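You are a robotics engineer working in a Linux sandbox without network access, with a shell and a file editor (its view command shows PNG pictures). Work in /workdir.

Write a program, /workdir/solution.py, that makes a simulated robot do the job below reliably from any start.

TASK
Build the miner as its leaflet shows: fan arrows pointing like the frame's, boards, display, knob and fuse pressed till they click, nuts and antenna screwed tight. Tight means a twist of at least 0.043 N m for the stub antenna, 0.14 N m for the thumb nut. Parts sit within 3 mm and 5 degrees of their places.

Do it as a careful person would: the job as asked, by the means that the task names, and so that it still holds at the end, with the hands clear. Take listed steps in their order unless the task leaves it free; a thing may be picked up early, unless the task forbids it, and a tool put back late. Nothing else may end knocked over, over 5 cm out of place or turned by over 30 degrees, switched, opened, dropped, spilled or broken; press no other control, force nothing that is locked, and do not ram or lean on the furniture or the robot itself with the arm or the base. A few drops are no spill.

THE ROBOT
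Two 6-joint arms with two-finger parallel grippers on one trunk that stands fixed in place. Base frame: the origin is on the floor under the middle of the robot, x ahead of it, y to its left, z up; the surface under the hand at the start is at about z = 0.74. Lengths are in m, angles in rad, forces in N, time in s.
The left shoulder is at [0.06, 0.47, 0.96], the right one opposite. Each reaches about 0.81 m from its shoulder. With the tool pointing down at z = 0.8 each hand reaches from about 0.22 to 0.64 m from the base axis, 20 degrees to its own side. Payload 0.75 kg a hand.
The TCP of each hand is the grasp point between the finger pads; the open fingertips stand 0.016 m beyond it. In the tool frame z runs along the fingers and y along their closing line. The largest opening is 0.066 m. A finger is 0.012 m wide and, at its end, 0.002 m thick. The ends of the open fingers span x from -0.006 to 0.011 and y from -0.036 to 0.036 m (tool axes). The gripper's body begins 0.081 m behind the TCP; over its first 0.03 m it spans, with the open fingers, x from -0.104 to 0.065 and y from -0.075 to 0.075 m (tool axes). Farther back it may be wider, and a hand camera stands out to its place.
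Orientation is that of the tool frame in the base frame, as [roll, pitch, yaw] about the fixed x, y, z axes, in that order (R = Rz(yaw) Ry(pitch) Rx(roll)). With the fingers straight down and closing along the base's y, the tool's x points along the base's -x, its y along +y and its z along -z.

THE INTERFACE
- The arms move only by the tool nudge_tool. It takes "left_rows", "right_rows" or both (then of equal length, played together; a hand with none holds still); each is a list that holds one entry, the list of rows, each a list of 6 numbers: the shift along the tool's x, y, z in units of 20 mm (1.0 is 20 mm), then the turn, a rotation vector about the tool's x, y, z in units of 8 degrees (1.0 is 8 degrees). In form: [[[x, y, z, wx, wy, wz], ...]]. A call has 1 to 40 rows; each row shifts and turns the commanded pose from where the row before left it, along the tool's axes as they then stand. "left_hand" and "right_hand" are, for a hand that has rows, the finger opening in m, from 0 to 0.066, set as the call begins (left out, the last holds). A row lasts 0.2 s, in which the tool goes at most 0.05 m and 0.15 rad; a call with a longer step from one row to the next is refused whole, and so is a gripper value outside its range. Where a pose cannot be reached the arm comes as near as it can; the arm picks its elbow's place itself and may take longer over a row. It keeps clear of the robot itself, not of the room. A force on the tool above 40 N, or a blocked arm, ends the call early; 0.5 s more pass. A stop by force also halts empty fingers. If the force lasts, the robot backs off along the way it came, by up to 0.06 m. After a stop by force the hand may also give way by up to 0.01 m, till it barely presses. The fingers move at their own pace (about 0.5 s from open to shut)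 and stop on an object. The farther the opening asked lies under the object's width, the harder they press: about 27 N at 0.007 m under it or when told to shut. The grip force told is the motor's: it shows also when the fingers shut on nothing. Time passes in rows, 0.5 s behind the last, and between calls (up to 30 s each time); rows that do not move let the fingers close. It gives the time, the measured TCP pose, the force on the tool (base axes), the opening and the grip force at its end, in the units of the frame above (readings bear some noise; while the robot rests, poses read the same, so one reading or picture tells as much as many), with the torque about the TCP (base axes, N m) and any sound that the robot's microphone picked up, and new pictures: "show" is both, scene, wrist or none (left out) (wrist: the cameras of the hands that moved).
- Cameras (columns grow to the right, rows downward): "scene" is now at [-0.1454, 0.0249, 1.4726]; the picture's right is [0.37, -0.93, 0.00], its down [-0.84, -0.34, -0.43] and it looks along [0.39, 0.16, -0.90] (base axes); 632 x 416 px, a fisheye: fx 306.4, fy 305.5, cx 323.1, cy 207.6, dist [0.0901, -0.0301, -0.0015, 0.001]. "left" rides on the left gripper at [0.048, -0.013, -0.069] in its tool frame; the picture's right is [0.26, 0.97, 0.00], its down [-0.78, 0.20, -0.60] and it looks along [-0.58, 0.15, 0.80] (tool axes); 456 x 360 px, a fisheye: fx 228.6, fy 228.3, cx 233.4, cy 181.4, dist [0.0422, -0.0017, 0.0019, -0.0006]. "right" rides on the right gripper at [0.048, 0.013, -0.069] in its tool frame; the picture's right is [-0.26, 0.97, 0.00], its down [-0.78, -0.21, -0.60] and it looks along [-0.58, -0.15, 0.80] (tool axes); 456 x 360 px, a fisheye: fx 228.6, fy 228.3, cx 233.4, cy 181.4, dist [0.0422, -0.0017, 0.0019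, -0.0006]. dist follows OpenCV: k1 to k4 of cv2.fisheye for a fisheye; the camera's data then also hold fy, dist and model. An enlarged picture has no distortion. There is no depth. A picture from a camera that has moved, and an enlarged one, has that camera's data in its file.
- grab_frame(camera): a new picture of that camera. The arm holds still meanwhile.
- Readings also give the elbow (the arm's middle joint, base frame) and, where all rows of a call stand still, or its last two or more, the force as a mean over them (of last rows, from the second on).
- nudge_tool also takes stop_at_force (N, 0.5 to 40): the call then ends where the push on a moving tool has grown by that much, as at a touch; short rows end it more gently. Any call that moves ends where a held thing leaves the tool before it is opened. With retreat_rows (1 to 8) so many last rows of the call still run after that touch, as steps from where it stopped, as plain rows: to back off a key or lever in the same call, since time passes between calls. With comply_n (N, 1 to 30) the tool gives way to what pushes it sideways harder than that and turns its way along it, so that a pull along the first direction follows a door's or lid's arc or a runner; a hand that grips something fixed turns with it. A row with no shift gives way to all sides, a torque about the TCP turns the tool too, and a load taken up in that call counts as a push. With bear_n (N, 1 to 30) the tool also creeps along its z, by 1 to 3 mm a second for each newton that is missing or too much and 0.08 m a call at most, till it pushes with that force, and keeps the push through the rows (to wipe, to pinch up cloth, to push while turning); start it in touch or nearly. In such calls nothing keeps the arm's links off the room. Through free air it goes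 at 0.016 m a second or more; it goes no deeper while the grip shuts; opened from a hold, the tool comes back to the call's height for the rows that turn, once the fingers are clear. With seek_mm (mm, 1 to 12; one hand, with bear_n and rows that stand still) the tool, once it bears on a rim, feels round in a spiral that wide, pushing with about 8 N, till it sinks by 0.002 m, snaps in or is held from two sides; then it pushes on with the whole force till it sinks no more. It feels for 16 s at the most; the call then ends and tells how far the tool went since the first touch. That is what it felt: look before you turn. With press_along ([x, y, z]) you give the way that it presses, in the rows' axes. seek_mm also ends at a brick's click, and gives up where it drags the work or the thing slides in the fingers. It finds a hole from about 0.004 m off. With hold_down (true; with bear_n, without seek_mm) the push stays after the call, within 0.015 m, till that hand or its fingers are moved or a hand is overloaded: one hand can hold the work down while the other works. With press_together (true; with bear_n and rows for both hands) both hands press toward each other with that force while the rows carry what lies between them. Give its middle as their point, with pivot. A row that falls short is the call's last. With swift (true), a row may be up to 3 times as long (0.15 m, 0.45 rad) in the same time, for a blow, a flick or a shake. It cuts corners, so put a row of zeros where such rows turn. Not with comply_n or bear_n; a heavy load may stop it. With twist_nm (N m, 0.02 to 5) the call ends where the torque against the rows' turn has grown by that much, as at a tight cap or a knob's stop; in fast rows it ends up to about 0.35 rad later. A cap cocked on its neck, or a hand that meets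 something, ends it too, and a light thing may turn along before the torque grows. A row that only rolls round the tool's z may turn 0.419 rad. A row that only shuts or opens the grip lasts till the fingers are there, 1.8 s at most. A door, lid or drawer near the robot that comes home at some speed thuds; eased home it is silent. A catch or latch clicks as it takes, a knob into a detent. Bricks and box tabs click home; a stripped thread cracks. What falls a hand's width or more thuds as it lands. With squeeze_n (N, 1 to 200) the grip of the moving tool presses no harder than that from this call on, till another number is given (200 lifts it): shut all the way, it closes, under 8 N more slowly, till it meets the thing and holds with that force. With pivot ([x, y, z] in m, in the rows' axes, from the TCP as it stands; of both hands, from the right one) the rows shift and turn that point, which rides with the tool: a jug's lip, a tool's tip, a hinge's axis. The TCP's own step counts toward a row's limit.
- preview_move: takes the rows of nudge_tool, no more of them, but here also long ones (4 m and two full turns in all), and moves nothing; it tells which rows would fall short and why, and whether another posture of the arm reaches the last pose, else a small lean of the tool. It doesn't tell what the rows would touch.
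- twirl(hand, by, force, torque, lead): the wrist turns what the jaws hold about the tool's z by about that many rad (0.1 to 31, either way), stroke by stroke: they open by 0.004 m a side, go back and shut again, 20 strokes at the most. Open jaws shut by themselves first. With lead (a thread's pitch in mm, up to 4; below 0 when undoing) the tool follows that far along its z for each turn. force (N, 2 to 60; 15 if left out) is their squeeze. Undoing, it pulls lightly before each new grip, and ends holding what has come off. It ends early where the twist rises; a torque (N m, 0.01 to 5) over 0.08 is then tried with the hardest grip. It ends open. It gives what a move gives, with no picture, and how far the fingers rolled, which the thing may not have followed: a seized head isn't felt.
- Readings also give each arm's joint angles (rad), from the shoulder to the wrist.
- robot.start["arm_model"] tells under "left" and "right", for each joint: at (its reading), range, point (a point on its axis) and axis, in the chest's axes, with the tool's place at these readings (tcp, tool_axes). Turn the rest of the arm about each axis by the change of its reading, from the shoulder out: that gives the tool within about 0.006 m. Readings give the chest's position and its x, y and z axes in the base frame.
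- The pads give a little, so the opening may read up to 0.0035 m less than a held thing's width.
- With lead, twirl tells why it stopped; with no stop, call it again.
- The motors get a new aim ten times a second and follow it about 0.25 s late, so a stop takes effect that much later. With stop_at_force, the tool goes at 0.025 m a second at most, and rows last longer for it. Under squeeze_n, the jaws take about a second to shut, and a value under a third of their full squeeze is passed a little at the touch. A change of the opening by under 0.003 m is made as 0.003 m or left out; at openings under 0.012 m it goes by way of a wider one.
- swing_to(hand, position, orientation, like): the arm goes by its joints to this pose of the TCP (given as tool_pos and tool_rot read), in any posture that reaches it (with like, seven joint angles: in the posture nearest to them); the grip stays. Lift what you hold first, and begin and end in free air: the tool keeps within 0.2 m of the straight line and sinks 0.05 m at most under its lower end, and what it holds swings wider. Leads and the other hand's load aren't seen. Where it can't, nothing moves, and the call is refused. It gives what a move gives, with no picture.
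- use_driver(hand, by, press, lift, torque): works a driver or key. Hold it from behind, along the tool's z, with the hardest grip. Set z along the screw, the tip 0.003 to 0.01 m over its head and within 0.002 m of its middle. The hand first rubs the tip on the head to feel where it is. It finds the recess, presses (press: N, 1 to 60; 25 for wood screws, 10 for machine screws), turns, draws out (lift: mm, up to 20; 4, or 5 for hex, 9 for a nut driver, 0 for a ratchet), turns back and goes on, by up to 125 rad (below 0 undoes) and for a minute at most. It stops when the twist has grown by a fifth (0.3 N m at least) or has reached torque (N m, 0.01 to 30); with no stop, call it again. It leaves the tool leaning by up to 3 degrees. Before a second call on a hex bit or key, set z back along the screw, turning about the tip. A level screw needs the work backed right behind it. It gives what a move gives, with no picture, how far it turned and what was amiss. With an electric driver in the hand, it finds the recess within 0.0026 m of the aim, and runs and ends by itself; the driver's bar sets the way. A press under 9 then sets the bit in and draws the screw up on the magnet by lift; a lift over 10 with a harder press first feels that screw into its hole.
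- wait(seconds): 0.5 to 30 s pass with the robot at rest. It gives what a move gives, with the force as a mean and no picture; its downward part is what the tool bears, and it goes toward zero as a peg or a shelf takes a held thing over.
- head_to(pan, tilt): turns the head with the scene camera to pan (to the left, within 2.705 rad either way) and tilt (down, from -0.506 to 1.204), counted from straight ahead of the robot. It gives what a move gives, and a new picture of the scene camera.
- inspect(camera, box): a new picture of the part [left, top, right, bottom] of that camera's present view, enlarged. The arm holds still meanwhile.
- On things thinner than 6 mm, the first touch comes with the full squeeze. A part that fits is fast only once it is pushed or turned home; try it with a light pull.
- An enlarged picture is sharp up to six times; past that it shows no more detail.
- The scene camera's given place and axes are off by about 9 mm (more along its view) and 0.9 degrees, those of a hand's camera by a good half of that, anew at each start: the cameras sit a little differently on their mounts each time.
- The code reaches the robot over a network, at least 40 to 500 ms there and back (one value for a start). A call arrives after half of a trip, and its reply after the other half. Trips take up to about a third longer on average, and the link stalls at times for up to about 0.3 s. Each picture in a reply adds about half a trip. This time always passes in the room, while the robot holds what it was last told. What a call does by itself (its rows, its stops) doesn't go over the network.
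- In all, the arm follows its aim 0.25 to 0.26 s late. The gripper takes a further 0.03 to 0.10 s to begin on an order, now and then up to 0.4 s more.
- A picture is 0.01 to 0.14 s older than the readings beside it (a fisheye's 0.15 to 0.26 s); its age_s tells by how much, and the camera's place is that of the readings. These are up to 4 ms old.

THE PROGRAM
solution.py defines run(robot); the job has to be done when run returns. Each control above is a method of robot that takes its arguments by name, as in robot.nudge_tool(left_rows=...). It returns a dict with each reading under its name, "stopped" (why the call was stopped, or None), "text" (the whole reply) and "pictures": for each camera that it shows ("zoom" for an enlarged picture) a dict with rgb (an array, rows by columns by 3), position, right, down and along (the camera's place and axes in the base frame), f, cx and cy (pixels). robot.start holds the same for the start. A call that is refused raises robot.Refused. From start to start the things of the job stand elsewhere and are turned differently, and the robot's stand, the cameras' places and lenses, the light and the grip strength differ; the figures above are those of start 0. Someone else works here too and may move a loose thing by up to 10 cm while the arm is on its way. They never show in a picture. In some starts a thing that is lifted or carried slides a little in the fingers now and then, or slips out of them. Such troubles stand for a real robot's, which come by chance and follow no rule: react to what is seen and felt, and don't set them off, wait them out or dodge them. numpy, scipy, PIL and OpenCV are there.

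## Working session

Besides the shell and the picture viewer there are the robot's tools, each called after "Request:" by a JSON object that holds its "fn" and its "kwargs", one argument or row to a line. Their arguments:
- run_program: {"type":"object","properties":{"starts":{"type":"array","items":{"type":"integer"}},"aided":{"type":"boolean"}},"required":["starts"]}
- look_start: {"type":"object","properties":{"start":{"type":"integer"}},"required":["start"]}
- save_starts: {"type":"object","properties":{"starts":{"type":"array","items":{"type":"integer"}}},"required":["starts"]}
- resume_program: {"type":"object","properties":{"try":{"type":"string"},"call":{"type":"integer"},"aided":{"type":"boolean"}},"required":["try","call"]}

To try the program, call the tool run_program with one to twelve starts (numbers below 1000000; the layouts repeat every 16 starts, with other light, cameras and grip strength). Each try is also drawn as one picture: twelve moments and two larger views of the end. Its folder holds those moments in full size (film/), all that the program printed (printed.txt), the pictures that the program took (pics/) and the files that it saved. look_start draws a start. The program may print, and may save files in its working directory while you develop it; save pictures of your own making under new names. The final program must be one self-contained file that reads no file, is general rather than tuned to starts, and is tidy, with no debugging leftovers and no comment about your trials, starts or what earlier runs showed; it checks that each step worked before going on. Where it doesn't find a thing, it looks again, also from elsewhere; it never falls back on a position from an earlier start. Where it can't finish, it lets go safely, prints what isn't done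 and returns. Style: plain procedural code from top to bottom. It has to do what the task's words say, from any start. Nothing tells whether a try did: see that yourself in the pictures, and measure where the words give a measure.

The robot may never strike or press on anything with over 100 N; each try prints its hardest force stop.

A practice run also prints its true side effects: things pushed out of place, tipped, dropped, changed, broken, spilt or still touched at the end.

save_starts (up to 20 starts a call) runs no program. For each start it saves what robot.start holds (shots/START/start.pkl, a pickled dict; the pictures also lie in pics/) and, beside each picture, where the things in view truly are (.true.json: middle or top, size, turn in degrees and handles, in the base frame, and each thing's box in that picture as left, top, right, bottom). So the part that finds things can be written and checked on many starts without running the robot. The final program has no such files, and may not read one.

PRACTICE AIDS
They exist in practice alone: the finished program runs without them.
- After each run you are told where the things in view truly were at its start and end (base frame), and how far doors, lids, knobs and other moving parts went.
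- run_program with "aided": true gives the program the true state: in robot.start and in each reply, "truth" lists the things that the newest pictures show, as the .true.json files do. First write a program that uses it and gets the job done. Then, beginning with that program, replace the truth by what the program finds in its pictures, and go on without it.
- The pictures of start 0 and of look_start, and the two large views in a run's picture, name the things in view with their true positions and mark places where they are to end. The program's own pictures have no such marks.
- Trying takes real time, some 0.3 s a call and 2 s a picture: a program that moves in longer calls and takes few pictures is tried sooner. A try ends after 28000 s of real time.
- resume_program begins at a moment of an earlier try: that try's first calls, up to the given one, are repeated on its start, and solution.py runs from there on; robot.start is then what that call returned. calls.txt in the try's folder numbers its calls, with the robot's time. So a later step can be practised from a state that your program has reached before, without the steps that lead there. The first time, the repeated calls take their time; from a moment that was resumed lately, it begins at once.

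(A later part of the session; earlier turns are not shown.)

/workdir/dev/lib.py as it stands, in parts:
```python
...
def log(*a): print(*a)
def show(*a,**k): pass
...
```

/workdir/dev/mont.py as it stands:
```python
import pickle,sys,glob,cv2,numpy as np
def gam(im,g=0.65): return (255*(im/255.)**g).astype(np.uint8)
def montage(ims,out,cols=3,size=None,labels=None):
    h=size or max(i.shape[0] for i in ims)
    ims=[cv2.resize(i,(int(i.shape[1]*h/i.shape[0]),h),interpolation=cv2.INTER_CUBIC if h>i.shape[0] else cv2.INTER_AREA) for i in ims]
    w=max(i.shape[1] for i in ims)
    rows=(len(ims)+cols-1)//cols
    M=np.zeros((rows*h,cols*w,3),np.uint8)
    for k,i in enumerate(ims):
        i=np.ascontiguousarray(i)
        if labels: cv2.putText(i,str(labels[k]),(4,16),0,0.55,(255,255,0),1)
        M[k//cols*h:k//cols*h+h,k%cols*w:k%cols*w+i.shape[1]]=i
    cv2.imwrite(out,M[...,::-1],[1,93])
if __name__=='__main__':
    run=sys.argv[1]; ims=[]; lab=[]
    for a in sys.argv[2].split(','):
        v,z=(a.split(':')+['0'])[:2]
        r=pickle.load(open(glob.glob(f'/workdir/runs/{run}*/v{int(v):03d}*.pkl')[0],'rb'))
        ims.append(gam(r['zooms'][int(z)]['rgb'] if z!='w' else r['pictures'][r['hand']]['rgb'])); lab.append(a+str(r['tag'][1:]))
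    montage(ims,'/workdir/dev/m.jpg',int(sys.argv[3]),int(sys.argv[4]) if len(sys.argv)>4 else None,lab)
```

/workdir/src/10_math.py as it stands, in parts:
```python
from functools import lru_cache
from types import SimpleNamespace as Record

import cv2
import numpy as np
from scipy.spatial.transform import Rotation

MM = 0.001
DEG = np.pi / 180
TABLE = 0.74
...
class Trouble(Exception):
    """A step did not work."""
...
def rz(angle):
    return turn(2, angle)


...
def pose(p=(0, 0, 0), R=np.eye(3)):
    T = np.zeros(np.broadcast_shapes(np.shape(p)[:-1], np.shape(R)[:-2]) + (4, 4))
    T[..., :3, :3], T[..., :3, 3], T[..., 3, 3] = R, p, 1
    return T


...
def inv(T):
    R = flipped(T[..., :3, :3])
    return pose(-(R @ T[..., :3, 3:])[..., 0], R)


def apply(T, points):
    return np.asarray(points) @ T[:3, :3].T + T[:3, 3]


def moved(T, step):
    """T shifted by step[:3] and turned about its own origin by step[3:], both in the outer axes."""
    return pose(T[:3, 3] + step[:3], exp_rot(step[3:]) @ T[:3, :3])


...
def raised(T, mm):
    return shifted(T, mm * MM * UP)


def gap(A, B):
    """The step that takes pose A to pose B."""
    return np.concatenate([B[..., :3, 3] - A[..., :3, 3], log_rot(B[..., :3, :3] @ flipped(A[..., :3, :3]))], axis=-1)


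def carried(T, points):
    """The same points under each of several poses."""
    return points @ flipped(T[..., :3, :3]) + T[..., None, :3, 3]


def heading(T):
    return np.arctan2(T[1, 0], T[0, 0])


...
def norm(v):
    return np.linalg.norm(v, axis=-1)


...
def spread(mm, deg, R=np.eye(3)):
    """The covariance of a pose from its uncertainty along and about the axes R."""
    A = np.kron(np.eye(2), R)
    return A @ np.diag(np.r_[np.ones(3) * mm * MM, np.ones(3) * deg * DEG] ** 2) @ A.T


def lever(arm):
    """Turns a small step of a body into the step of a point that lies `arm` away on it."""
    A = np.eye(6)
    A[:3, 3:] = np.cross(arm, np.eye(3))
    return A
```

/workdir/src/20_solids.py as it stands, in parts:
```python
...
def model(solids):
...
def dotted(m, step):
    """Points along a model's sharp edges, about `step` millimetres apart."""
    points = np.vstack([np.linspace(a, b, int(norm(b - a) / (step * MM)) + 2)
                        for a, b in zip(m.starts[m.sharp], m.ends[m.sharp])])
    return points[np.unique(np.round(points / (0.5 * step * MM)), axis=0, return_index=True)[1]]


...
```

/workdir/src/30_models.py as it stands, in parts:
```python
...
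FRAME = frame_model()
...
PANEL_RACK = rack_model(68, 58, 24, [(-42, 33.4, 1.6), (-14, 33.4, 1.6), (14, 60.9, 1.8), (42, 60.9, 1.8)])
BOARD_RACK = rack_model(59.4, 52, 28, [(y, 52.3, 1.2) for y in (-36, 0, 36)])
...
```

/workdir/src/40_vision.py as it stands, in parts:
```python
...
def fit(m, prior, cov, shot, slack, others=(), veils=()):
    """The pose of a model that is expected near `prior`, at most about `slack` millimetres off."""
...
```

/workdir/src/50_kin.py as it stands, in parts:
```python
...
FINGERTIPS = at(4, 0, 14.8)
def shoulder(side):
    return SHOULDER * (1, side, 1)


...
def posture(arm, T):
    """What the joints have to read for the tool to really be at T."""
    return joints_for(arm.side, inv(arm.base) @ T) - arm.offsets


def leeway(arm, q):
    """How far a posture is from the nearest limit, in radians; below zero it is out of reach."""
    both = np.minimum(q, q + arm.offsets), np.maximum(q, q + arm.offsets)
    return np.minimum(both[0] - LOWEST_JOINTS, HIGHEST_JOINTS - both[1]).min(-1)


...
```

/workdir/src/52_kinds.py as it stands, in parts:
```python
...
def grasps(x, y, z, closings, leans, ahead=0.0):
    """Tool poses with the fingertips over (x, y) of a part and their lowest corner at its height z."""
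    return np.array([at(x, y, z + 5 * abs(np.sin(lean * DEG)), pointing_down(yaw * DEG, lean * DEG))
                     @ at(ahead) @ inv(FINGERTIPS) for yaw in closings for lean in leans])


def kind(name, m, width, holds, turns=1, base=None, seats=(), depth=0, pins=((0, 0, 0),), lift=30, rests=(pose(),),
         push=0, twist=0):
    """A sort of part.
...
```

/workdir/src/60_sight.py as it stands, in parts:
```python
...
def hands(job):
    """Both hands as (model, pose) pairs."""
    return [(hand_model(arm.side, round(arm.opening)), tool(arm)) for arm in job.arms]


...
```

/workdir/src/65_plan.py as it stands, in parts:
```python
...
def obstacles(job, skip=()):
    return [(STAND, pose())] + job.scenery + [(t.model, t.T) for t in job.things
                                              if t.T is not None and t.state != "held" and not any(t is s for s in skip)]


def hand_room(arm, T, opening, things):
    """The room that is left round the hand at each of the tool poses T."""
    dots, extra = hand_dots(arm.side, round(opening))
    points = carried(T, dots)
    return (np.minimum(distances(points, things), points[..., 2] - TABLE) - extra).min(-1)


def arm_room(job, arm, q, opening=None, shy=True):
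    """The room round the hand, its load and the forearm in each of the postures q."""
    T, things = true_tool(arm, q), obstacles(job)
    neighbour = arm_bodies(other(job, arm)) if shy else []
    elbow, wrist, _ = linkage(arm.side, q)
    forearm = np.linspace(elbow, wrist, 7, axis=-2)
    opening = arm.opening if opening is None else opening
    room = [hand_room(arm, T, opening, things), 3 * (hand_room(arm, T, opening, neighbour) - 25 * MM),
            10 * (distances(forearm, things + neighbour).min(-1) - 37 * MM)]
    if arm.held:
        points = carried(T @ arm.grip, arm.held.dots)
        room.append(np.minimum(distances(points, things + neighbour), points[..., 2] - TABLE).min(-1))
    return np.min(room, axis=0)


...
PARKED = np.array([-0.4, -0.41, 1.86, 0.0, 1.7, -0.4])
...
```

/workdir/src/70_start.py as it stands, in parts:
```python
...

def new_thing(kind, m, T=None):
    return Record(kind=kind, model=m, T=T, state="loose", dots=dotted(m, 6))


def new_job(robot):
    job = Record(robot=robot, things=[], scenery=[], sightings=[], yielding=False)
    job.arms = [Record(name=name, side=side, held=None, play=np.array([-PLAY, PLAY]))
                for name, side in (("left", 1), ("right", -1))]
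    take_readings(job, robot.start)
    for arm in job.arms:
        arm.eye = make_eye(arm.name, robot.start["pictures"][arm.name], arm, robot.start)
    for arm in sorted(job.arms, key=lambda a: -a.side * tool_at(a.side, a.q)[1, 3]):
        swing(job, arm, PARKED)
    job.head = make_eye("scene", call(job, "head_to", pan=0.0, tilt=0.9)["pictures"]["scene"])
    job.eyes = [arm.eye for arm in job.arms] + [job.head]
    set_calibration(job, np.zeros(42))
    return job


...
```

```bash
cd /workdir; cat > src/62_locate.py <<'E'
# ---------------------------------------------------------------- measuring from several sides

def sought(m, T, cov, slack):
    return Record(model=m, T=T, cov=cov, slack=slack, score=0.0)


def camera_doubt(arm, shot, point):
    """How far a camera may disagree with the arm about things near a point."""
    if shot.eye is not arm.eye:
        return spread(1.5, 0.4)
    A = lever(point - shot.T[:3, 3])
    return A @ spread(0.3, 0.15) @ A.T


def evidence(item, shot, cov, others, veils):
    """What one shot says about the step from an item's expected pose: (weight matrix, weighted step, the fit)."""
    found = fit(item.model, item.T, cov, shot, item.slack, others, veils)
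    ray = found.T[:3, 3] - shot.T[:3, 3]
    depth = np.r_[ray * 0.15 * MM / norm(item.model.high - item.model.low), 0, 0, 0]
    soften = np.linalg.inv(np.eye(6) + found.info @ (spread(0.12, 0.15) + np.outer(depth, depth)))
    belief = np.clip((found.score - 0.2) / 0.3, 0.01, 1) ** 2
    return belief * soften @ found.info, belief * soften @ (found.info + np.linalg.inv(cov)) @ gap(item.T, found.T), found


def locate(job, arm, shots, items, around=()):
    """Corrects the poses of the items, as this arm reckons places, by what the shots show.

    Each camera may be a little off, but by the same for all that it shows; a shot that contradicts the rest fades out."""
    n, point, terms = len(items), items[0].T[:3, 3], []
    doubts = [camera_doubt(arm, shot, point) for shot in shots]
    firm = block_diag(*[np.linalg.inv(cov) for cov in [item.cov for item in items] + doubts])
    for k, shot in enumerate(shots):
        for j, item in enumerate(items):
            H, A = np.zeros((6, len(firm))), lever(item.T[:3, 3] - point)
            H[:, 6 * j:6 * j + 6], H[:, 6 * (n + k):6 * (n + k) + 6] = np.eye(6), A
            others = [(o.model, o.T) for o in items if o is not item] + list(around)
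            info, pull, found = evidence(item, shot, item.cov + A @ doubts[k] @ A.T, others, hands(job))
            terms.append(Record(H=H, info=info, pull=pull, step=gap(item.T, found.T), weight=1.0, found=found, item=item))
    for softness in (400, 60, 20, 12, 12, 12):
        cov = np.linalg.inv(firm + sum(t.weight * t.H.T @ t.info @ t.H for t in terms))
        x = cov @ sum(t.weight * t.H.T @ t.pull for t in terms)
        for t in terms:
            t.weight = 1 / (1 + (t.H @ x - t.step) @ t.info @ (t.H @ x - t.step) / softness)
    for j, item in enumerate(items):
        item.step = x[6 * j:6 * j + 6]
        item.T = moved(item.T, item.step)
        item.score = max([t.found.score for t in terms if t.item is item and t.found.count >= 40 and t.weight > 0.3] + [0.0])
    log_locate(job, shots, items, terms, around)  #D


E
cat > src/72_choose.py <<'E'
# ---------------------------------------------------------------- choosing hand, grasp and place

FERRY_COST = 5.0
CELL, CORNER = 2 * MM, np.array([0.0, -0.8])


def strain(arm, T):
    """How awkward it is to hold the tool at the poses T; infinite where the arm cannot."""
    q = posture(arm, T)
    lean, spare = np.arccos(np.clip(-T[..., 2, 2], -1, 1)), leeway(arm, q)
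    cost = (lean / (25 * DEG)) ** 2 + (np.maximum(0.95 - q[..., 2], 0) / 0.33) ** 2 + (np.maximum(0.2 - spare, 0) / 0.15) ** 2
    return np.where(spare > 0.02, cost, np.inf)


def least_opening(k):
    return max(k.width + 7, 13)


def hold_costs(arm, k, places, above, scene=None):
    """The cost of each grasp (columns) of a part at each place (rows) and `above` it, with its room in the scene."""
    T = places[:, None] @ k.grasps
    cost = np.maximum(strain(arm, T), strain(arm, raised(T, above)))
    i = np.nonzero(np.isfinite(cost))
    if scene is not None and len(i[0]):
        room = hand_room(arm, T[i], least_opening(k), scene)
        cost[i] += np.where(room > 0.1 * MM, (np.maximum(3 * MM - room, 0) / (3 * MM)) ** 2, np.inf)
    return cost


def clearance(thing):
    """How high over its grasp the hand has to be for the fingertips to pass over a thing."""
    return (thing.model.high[2] - (thing.kind.grasps[0] @ FINGERTIPS)[2, 3]) / MM + 20


def pick_costs(job, arm, thing, scene=None):
    scene = obstacles(job, [thing]) if scene is None else scene
    return hold_costs(arm, thing.kind, thing.T @ thing.kind.turns, clearance(thing), scene)


def seat_costs(arm, k, seats, scene=None):
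    """The cost of each grasp (last axis) in each turn of a part on each of the seats."""
    places = seats[:, None] @ k.turns
    cost = hold_costs(arm, k, places.reshape(-1, 4, 4), k.depth + 14, scene).reshape(len(seats), len(k.turns), -1)
    return np.where((k.twist > 0) & (k.grasps[:, 2, 2] > -0.999), np.inf, cost)


def fitted(job, name):
    return [t for t in job.things if t.kind.name == name and t.state == "fitted"]


def free_seats(job, k):
    taken = [t.place for t in fitted(job, k.name)]
    return [n for n in range(len(k.seats)) if n not in taken]


def seat_options(job, arm, thing):
    k = thing.kind
    seats = fitted(job, k.base)[0].T @ np.array(k.seats)[free_seats(job, k)]
    return seat_costs(arm, k, seats, obstacles(job, [thing]))


def direct_plan(job, thing):
    """The easiest way to take a thing to a seat in one go."""
    plans = []
    for arm in job.arms:
        picks, seats = pick_costs(job, arm, thing), seat_options(job, arm, thing)
        g = (picks.min(0) + 1.5 * seats.min((0, 1))).argmin()
        place, turned = np.unravel_index(seats[..., g].argmin(), seats.shape[:2])
        plans.append(Record(thing=thing, arm=arm, grasp=thing.kind.grasps[g], cost=picks[:, g].min() + 1.5 * seats[..., g].min(),
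                            start=thing.kind.turns[picks[:, g].argmin()], spot=None,
                            place=free_seats(job, thing.kind)[place], turned=thing.kind.turns[turned]))
    return min(plans, key=lambda p: p.cost)


def table_map(scene):
    """How far each cell of the table is from the things of a scene."""
    free = np.ones((500, 800), np.uint8)
    for m, T in scene:
        cells = np.round((apply(T, m.outline)[:, :2] - CORNER) / CELL).astype(np.int32)
        cv2.fillConvexPoly(free, cv2.convexHull(cells[:, ::-1].copy()), 0)
    return cv2.distanceTransform(free, cv2.DIST_L2, 5) * CELL


def footprint_room(table, m, places):
    sides = [np.linspace(a, b, int((b - a) / (12 * MM)) + 2) for a, b in zip(m.low, m.high)]
    points = np.array(np.meshgrid(sides[0], sides[1], sides[2][[0, -1]])).reshape(3, -1).T
    cells = np.round((carried(places, points)[..., :2] - CORNER) / CELL).astype(int)
    return table[tuple(np.moveaxis(np.clip(cells, 0, np.array(table.shape) - 1), -1, 0))].min(-1)


def table_spots(xs, ys, turns):
    x, y, yaw = (a.ravel() for a in np.meshgrid(xs, ys, np.arange(turns) * 2 * np.pi / turns))
    return pose(np.c_[x, y, np.full(len(x), TABLE)], rz(yaw))


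def ferry_plan(job, thing, spots, later, reserved=()):
    """The easiest way to set a thing down on one of the spots; later(spots) is what each will cost afterwards."""
    k, scene = thing.kind, obstacles(job, [thing]) + list(reserved)
    room = footprint_room(table_map(scene), k.model, spots)
    spots, room = spots[room > 14 * MM], room[room > 14 * MM]
    options = []
    if len(spots):
        extra = later(spots) + (np.maximum(55 * MM - room, 0) / (25 * MM)) ** 2 + 2 * norm(spots[:, :2, 3] - thing.T[:2, 3])
        for arm in job.arms:
            picks = pick_costs(job, arm, thing)
            cost = picks.min(0) + hold_costs(arm, k, spots, clearance(thing))
            options += [(c + e, n, g, arm, picks) for n, (c, e, g) in enumerate(zip(cost.min(1), extra, cost.argmin(1)))]
    for cost, n, g, arm, picks in sorted(options, key=lambda o: o[0])[:60]:
        if np.isfinite(cost + hold_costs(arm, k, spots[n:n + 1], 0, scene)[0, g]):
            return Record(thing=thing, arm=arm, grasp=k.grasps[g], start=k.turns[picks[:, g].argmin()], spot=spots[n], cost=cost)
    return Record(cost=np.inf)


def resting_spots(k):
    spots = table_spots(np.arange(0.25, 0.56, 0.025), np.arange(-0.45, 0.46, 0.03), 12)
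    return np.concatenate([spots @ rest for rest in k.rests] + [spots[:0]])


def onward_costs(job, thing, spots, seats):
    """What it costs to take a thing from each spot to a seat, given the cost of each grasp there for each arm."""
    k, costs = thing.kind, []
    for arm, seat in zip(job.arms, seats):
        flat = hand_room(arm, spots[0] @ k.grasps, least_opening(k), []) > 0.1 * MM
        costs.append((hold_costs(arm, k, spots, clearance(thing)) + np.where(flat, 1.5 * seat, np.inf)).min(1))
    return np.min(costs, axis=0)


def best_plan(job, things):
    """The easiest next move toward fitting one of these things: straight to a seat, or to a handier spot first."""
    plan = min((direct_plan(job, thing) for thing in things), key=lambda p: p.cost)
    for thing in things if plan.cost > FERRY_COST else ():
        seats = [seat_options(job, arm, thing).min((0, 1)) for arm in job.arms]
        ferry = ferry_plan(job, thing, resting_spots(thing.kind), lambda spots: onward_costs(job, thing, spots, seats))
        ferry.cost += FERRY_COST
        plan = min(plan, ferry, key=lambda p: p.cost)
    if not np.isfinite(plan.cost):
        raise Trouble("no hand can take the %s to its place" % things[0].kind.name)
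    return plan


def seats_on_frame(k):
    return np.array(k.seats) if k.base == "frame" else seats_on_frame(KINDS[k.base])[0] @ np.array(k.seats)


def work_costs(job, places):
    """How hard the whole job would be with the frame at each of these places."""
    total = np.zeros(len(places))
    for k in list(KINDS.values())[1:]:
        seats = (places[:, None] @ seats_on_frame(k)).reshape(-1, 4, 4)
        plain = Record(**{**vars(k), "turns": k.turns[:2]})
        costs = 1.5 * np.stack([seat_costs(arm, plain, seats).min(1).reshape(len(places), len(k.seats), -1) for arm in job.arms], 2)
        picks = [np.array([pick_costs(job, arm, t, []).min(0) for arm in job.arms]) for t in job.things if t.kind is k]
        picks += [np.array([[FERRY_COST], [0.0]])] * (len(k.seats) - len(picks))
        each = [(costs + (np.minimum(p, p.min() + FERRY_COST + 1) if k.rests else p)).min((2, 3)) for p in picks]
        total += np.min([sum(np.minimum(e[:, n], 100) for e, n in zip(each, order))
                         for order in permutations(range(len(k.seats)))], axis=0)
    return total


def work_place(job):
    """Where the frame is best built on, and the loose things that are in the way there."""
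    frame = job.frame
    loose = [t for t in job.things if t is not frame and t.kind.rests]
    places = np.r_[frame.T[None], table_spots(np.arange(0.26, 0.47, 0.02), np.arange(-0.08, 0.17, 0.02), 24)]
    room = footprint_room(table_map(obstacles(job, loose + [frame])), FRAME, places)
    places, room = places[np.r_[True, room[1:] > 20 * MM]], room[np.r_[True, room[1:] > 20 * MM]]
    near = np.array([footprint_room(table_map([(t.model, t.T)]), FRAME, places) < 40 * MM for t in loose]).reshape(-1, len(places))
    moving = np.min([(pick_costs(job, arm, frame, []).min(0) + hold_costs(arm, frame.kind, places, clearance(frame))).min(1)
                     for arm in job.arms], axis=0)
    cost = (work_costs(job, places) + (np.maximum(45 * MM - room, 0) / (15 * MM)) ** 2
            + np.r_[0, (4 * near.sum(0) + 5 + moving - np.min(moving))[1:]])
    best = np.nanargmin(cost)
    log('work place', places[best, :2, 3], heading(places[best]) / DEG, cost[best], 'stay', cost[0], 'moving', moving[best], len(places))  #D
    return (None, []) if best == 0 else (places[best], [t for t, flags in zip(loose, near) if flags[best]])


E
python3 - <<'E'
s=open('/workdir/src/10_math.py').read()
s=s.replace("from functools import lru_cache\n","from functools import lru_cache\nfrom itertools import permutations\n").replace("from scipy.spatial","from scipy.linalg import block_diag\nfrom scipy.spatial")
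open('/workdir/src/10_math.py','w').write(s)
s=open('/workdir/src/70_start.py').read()
s=s.replace('''def new_thing(kind, m, T=None):
    return Record(kind=kind, model=m, T=T, state="loose", dots=dotted(m, 6))
''','''def new_thing(name, T):
    return Record(kind=KINDS[name], model=KINDS[name].model, T=T, state="loose")
''').replace("held=None, play=","held=None, bias=np.zeros(6), play=")
open('/workdir/src/70_start.py','w').write(s)
s=open('/workdir/src/65_plan.py').read()
s=s.replace("arm.held.dots","arm.held.kind.dots")
open('/workdir/src/65_plan.py','w').write(s)
E
cat > dev/reach1.py <<'E'
import sys; sys.path.insert(0,'/workdir/dev')
from lib import *
NAMES={'miner frame':'frame','case fan':'fan','fan guard':'fan guard','copper bus bar':'bus bar','side panel':'side panel','top deck':'deck','hash board':'hash board','thumb nut':'thumb nut','control board':'control board','display module':'display'}
def truth_job(L):
    job=Record(things=[],scenery=[],sightings=[],yielding=False)
    job.arms=[Record(name=n,side=s,held=None,base=pose(),offsets=np.zeros(6),q=PARKED,goal=PARKED,opening=66) for n,s in (('left',1),('right',-1))]
    tr=pickle.load(open('/workdir/dev/truth.pkl','rb'))[L]
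    for t in tr:
        if t['name'] not in NAMES: print('?',t['name']); continue
        k=KINDS[NAMES[t['name']]]; T=pose((*t['centre'][:2],max(t['foot_top_z'][0],.74)),rz(t['yaw']*DEG))
        if k.name=='display': T=T@DISPLAY_AT_REST
        job.things.append(new_thing(k.name,T))
    job.frame=job.things[0]; job.frame.state='fitted'
    g=[t for t in job.things if t.kind.name in('fan guard','side panel')]; b=[t for t in job.things if t.kind.name=='hash board']
    job.scenery=[(PANEL_RACK,pose((*np.mean([t.T[:2,3] for t in g],0),TABLE),g[0].T[:3,:3])),(BOARD_RACK,pose((*np.mean([t.T[:2,3] for t in b],0),TABLE),b[0].T[:3,:3]))]
    return job
if __name__=='__main__':
  for L in range(16):
    job=truth_job(L); t0=time.time(); print('== layout',L,job.frame.T[:2,3],round(heading(job.frame.T)/DEG))
    place,clear=work_place(job); print('   clear',[t.kind.name for t in clear],round(time.time()-t0,1),'s')
    if place is not None: job.frame.T=place
    out=[]
    for k in list(KINDS.values())[1:]:
        for n in range(len(k.seats)):
            ts=[t for t in job.things if t.kind is k and t.state=='loose']
            if not ts or not fitted(job,k.base): continue
            p=min((direct_plan(job,t) for t in ts),key=lambda p:p.cost)
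            out.append(f'{k.name[:7]}:{p.arm.name[0]}{p.cost:.1f}')
            p.thing.state='fitted'; p.thing.place=p.place; p.thing.T=fitted(job,k.base)[0].T@k.seats[p.place]
    print('   ',' '.join(out))
E
python3 dev/reach1.py
```

```text
== layout 0 [0.415 0.1  ] -90
work place [0.3  0.02] 180.0 22.609038063920792 stay 53.4694839429053 moving 0.0 2183
   clear [] 2.1 s
    fan:l0.0 fan:l0.3 fan gua:linf fan gua:linf hash bo:l0.0 hash bo:l0.0 hash bo:l0.5 bus bar:l2.9 bus bar:r7.2 side pa:l0.0 side pa:l0.0 deck:r0.0 thumb n:r0.0 thumb n:linf control:r0.1
== layout 1 [ 0.464 -0.045] -47
work place [ 0.36 -0.04] 59.99999999999999 30.818135964720714 stay 250.35100555896787 moving 1.5654823512439175 481
   clear [] 0.5 s
    fan:l0.2 fan:l2.6 fan gua:linf fan gua:linf hash bo:l0.4 hash bo:l1.0 hash bo:l2.5 bus bar:r0.3 bus bar:r0.5 side pa:l0.2 side pa:l6.3 deck:r0.0 thumb n:r0.0 thumb n:r4.6 control:r0.2 display:r1.3
== layout 2 [ 0.406 -0.043] -93
work place [0.32 0.  ] 0.0 14.266836584506105 stay 130.56299576036025 moving 0.0 1103
   clear [] 1.3 s
    fan:l0.0 fan:l0.4 fan gua:linf fan gua:linf hash bo:l0.0 hash bo:l0.0 hash bo:l0.0 bus bar:r0.3 bus bar:r0.4 side pa:l0.0 side pa:l0.6 deck:r0.2 thumb n:r0.1 thumb n:linf control:r0.0
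== layout 3 [0.426 0.094] 28
work place [0.3  0.02] 180.0 114.62078433814413 stay 149.20872082082104 moving 0.0 2529
   clear [] 3.2 s
    fan:l0.0 fan:l0.0 fan gua:linf fan gua:linf hash bo:l0.0 hash bo:l0.0 hash bo:linf bus bar:r1.0 bus bar:r1.5 side pa:l0.0 side pa:l0.0 deck:r0.0 thumb n:linf control:r0.1 display:linf
== layout 4 [0.545 0.097] -88
work place [0.32 0.  ] 0.0 12.089586083070706 stay 356.82041038565995 moving 1.370171322984861 2123
   clear ['bus bar'] 1.8 s
    fan:l0.0 fan:l0.4 fan gua:linf fan gua:linf hash bo:l0.0 hash bo:l0.0 hash bo:l0.0 bus bar:l0.3 bus bar:linf side pa:l0.0 side pa:l0.6 deck:r0.4 thumb n:l0.4 thumb n:r0.8 control:r0.0
== layout 5 [ 0.491 -0.066] -83
work place [0.32 0.  ] 0.0 128.86455807161533 stay 749.390449415966 moving 0.49869324865887843 1265
   clear [] 1.0 s
    fan:l0.0 fan:linf fan gua:linf fan gua:linf hash bo:l0.0 hash bo:l0.0 hash bo:l0.0 bus bar:r4.6 bus bar:r7.8 side pa:l0.0 side pa:l0.6 deck:r0.1 thumb n:linf thumb n:linf control:r0.5
== layout 6 [0.421 0.119] 52
work place [0.26 0.  ] 90.0 13.818737526159227 stay 47.0633297791184 moving 0.0 2359
   clear ['bus bar'] 1.7 s
    fan:l0.0 fan:l1.0 fan gua:linf fan gua:linf hash bo:l0.0 hash bo:l0.0 hash bo:l1.0 bus bar:r0.3 bus bar:linf side pa:l0.0 side pa:l0.0 deck:r0.0 thumb n:r0.0 thumb n:r0.1 control:r0.0 display:r0.5
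== layout 7 [0.509 0.061] -78
work place [0.26 0.  ] 90.0 13.482991827865915 stay 248.1319745114842 moving 0.732042766694998 1869
   clear ['control board'] 1.3 s
    fan:l0.0 fan:l0.6 fan gua:linf fan gua:linf hash bo:l0.0 hash bo:l0.0 hash bo:l0.0 bus bar:r0.3 bus bar:l0.5 side pa:l0.0 side pa:l0.0 deck:r0.0 thumb n:r0.0 thumb n:l0.0 control:linf
== layout 8 [0.415 0.   ] -90
work place [0.3  0.02] 0.0 19.646327856590702 stay 131.15428146450748 moving 0.3269202437251567 1326
   clear ['bus bar'] 0.9 s
    fan:l0.0 fan:l2.8 fan gua:linf fan gua:linf hash bo:l0.0 hash bo:l0.0 hash bo:l0.0 bus bar:r0.3 bus bar:r0.3 side pa:l0.0 side pa:l0.0 deck:r3.6 thumb n:r0.0 thumb n:l0.4 control:linf
== layout 9 [0.426 0.095] 21
work place [0.3  0.06] 14.999999999999998 19.25745058385135 stay 45.98687806552175 moving 0.0 2809
   clear [] 2.3 s
    fan:l0.0 fan:l0.0 fan gua:linf fan gua:linf hash bo:l0.0 hash bo:l0.0 hash bo:l0.0 bus bar:r0.3 bus bar:linf side pa:l0.0 side pa:l0.0 deck:r1.7 thumb n:r0.0 thumb n:linf control:r0.4
== layout 10 [0.418 0.038] -157
work place [0.3  0.02] 180.0 16.84083350671842 stay 133.54379284362432 moving 0.037081817731538305 2109
   clear [] 1.5 s
    fan:l0.0 fan:l0.0 fan gua:linf fan gua:linf hash bo:l0.0 hash bo:l0.0 hash bo:l0.0 bus bar:r0.6 bus bar:r3.2 side pa:l0.0 side pa:l0.0 deck:r0.0 thumb n:r0.0 thumb n:linf control:r0.4 display:r0.6
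== layout 11 [ 0.415 -0.05 ] -90
work place [ 0.3  -0.02] -15.00000000000005 22.3622898159881 stay 226.76129091622482 moving 0.0 919
   clear ['thumb nut'] 0.6 s
    fan:l0.0 fan:l1.8 fan gua:linf fan gua:linf hash bo:l0.0 hash bo:l0.0 hash bo:l0.0 bus bar:r0.3 bus bar:r0.3 side pa:l0.0 side pa:l0.8 deck:r5.6 thumb n:r0.6 thumb n:linf control:r0.0
== layout 12 [0.533 0.154] 178
work place [ 0.3  -0.02] 0.0 18.896986838647173 stay 355.92262543409976 moving 0.12908121744472836 1009
   clear ['deck'] 0.7 s
    fan:l0.0 fan:l0.4 fan gua:linf fan gua:linf hash bo:l0.0 hash bo:l0.0 hash bo:l0.1 bus bar:r0.3 bus bar:r5.7 side pa:l0.0 side pa:l1.2 deck:r0.4 thumb n:l0.0 thumb n:r0.0 control:r0.4 display:r0.5
== layout 13 [ 0.434 -0.042] 58
work place [0.3 0. ] 180.0 107.72901133009867 stay 430.07343388266696 moving 0.32000000000000084 1109
   clear [] 0.8 s
    fan:l0.0 fan:l0.2 fan gua:linf fan gua:linf hash bo:l0.0 hash bo:l0.0 hash bo:l0.0 bus bar:r0.3 bus bar:r0.3 side pa:l0.0 side pa:l0.4 deck:r0.0 thumb n:r0.0 thumb n:linf control:r0.0
== layout 14 [ 0.415 -0.1  ] -90
work place [ 0.3  -0.02] 0.0 16.31184740690545 stay 136.15163274805323 moving 0.0 649
   clear ['bus bar'] 0.5 s
    fan:l0.0 fan:l0.4 fan gua:linf fan gua:linf hash bo:l0.0 hash bo:l0.0 hash bo:l0.2 bus bar:r1.2 bus bar:linf side pa:l0.0 side pa:l1.2 deck:r0.0 thumb n:r0.0 thumb n:r0.8 control:r0.0 display:r0.6
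== layout 15 [ 0.332 -0.088] -114
work place [ 0.3  -0.02] 0.0 9.264499888910713 stay 123.55218765747904 moving 0.0 715
   clear [] 0.6 s
    fan:l0.0 fan:l0.4 fan gua:linf fan gua:linf hash bo:l0.0 hash bo:l0.0 hash bo:l0.1 bus bar:r0.3 bus bar:r0.3 side pa:l0.0 side pa:l1.2 deck:r0.0 thumb n:r0.0 thumb n:r0.8 control:r0.0
```

```bash
cd /workdir; cat > /tmp/a.py <<'E'
import sys; sys.path.insert(0,'/workdir/dev')
from reach1 import *
for L in range(16):
    job=truth_job(L)
    for t in job.things:
        c=[pick_costs(job,a,t,[]).min() for a in job.arms]; c2=[pick_costs(job,a,t).min() for a in job.arms]
        if min(c2)>2:
            print(L,t.kind.name,t.T[:2,3],round(heading(t.T)/DEG),np.round(c,1),np.round(c2,1))
            if min(c2)>100:
                a=job.arms[t.T[1,3]<0 and 1 or 0]
                print(posture(a,t.T@t.kind.grasps[[0,len(t.kind.grasps)//2]]),norm(t.T[:2,3]-shoulder(a.side)[:2]))
E
python3 /tmp/a.py; python3 - <<'E'
import pickle
s=pickle.load(open('/workdir/shots/0/start.pkl','rb'))
for j in s['arm_model']['left']['joints'] if isinstance(s['arm_model']['left'],dict) and 'joints' in s['arm_model']['left'] else [s['arm_model']['left']]: print(j)
E
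```

```text
0 bus bar [ 0.508 -0.003] 111 [1.7 inf] [inf inf]
[[0.801 1.379 0.2   0.    1.563 2.005]
 [0.693 1.399 0.2   0.333 1.434 1.869]] 0.6471421791229497
0 bus bar [0.516 0.052] -116 [inf 3.2] [inf inf]
[[0.736 1.379 0.2   0.    1.563 1.853]
 [0.618 1.282 0.437 0.351 1.375 1.675]] 0.6185951826517888
2 thumb nut [0.494 0.003] -164 [0.8 1. ] [inf 2.3]
3 hash board [0.202 0.307] -96 [0.2 inf] [inf inf]
[[ 0.823 -0.039  2.609  0.     0.572  2.289]
 [ 0.851 -0.025  2.59  -0.     0.576 -0.825]] 0.21617816726024855
3 display [ 0.63  -0.198] 19 [inf inf] [inf inf]
[[ 0.317  1.402  0.2    0.372  1.547  1.546]
 [ 0.329  1.397  0.2    0.372  1.547 -1.583]] 0.6315726403193856
5 bus bar [ 0.727 -0.369] -134 [inf 3.8] [inf 3.8]
5 bus bar [ 0.612 -0.078] 17 [inf 2.4] [inf inf]
[[ 0.619  1.379  0.2   -0.     1.563 -2.819]
 [ 0.658  1.335  0.332 -0.133  1.15  -2.746]] 0.677028802932342
5 thumb nut [0.601 0.014] -155 [inf inf] [inf inf]
[[ 0.698  1.376  0.2    0.     1.566  1.135]
 [ 0.797  1.392  0.2   -0.332  1.437  1.259]] 0.7075429315596332
8 control board [ 0.511 -0.023] -13 [1.9 inf] [inf inf]
[[ 0.805  1.377  0.2   -0.     1.565 -2.11 ]
 [ 0.794  1.377  0.2    0.     1.565  1.021]] 0.6349881888665332
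9 bus bar [ 0.376 -0.04 ] -52 [0.5 0.3] [inf inf]
[[ 0.944  0.897  1.175 -0.     1.069 -1.29 ]
 [ 1.07   1.015  0.982 -0.332  1.303 -1.05 ]] 0.533625336729807
10 bus bar [ 0.532 -0.063] 97 [inf 2.2] [inf 2.2]
11 deck [ 0.525 -0.048] -90 [inf  3.] [inf  3.]
12 bus bar [0.55  0.016] -123 [inf 3.1] [inf 3.1]
13 thumb nut [0.607 0.029] 90 [inf inf] [inf inf]
[[ 0.68   1.376  0.2   -0.     1.566 -0.891]
 [ 0.593  1.393  0.2    0.294  1.358 -1.012]] 0.7026307707466276
{'at': [0.4859, 0.08063, 0.0, 1.67744, -0.00035, 1.40586, 0.48101], 'range': [[-3.05433, 3.05433], [-1.81514, 1.22173], [0.0, 0.0], [0.03491, 3.10669], [-3.05433, 3.05433], [-1.8326, 2.19911], [-3.05433, 3.05433]], 'point': [[0.06, 0.47, -0.048], [0.06, 0.47, 0.0], [0.06, 0.47, 0.0], [0.1339, 0.431, 0.2942], [0.3076, 0.3392, 0.257], [0.3945, 0.2933, 0.2383], [0.3924, 0.2945, 0.1336]], 'axis': [[0.0, 0.0, -1.0], [0.467, 0.8843, 0.0], [0.0, 0.0, 0.0], [0.467, 0.8843, 0.0], [-0.8688, 0.4588, 0.1863], [0.4671, 0.8842, 0.0004], [0.0196, -0.0108, 0.9997]], 'slides': [False, False, False, False, False, False, False], 'tcp': [0.3907, 0.2955, 0.0386], 'tool_axes': [[-0.9998, 0.0041, 0.0189], [0.0043, 0.9999, 0.0107], [-0.0188, 0.0108, -0.9998]]}
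```

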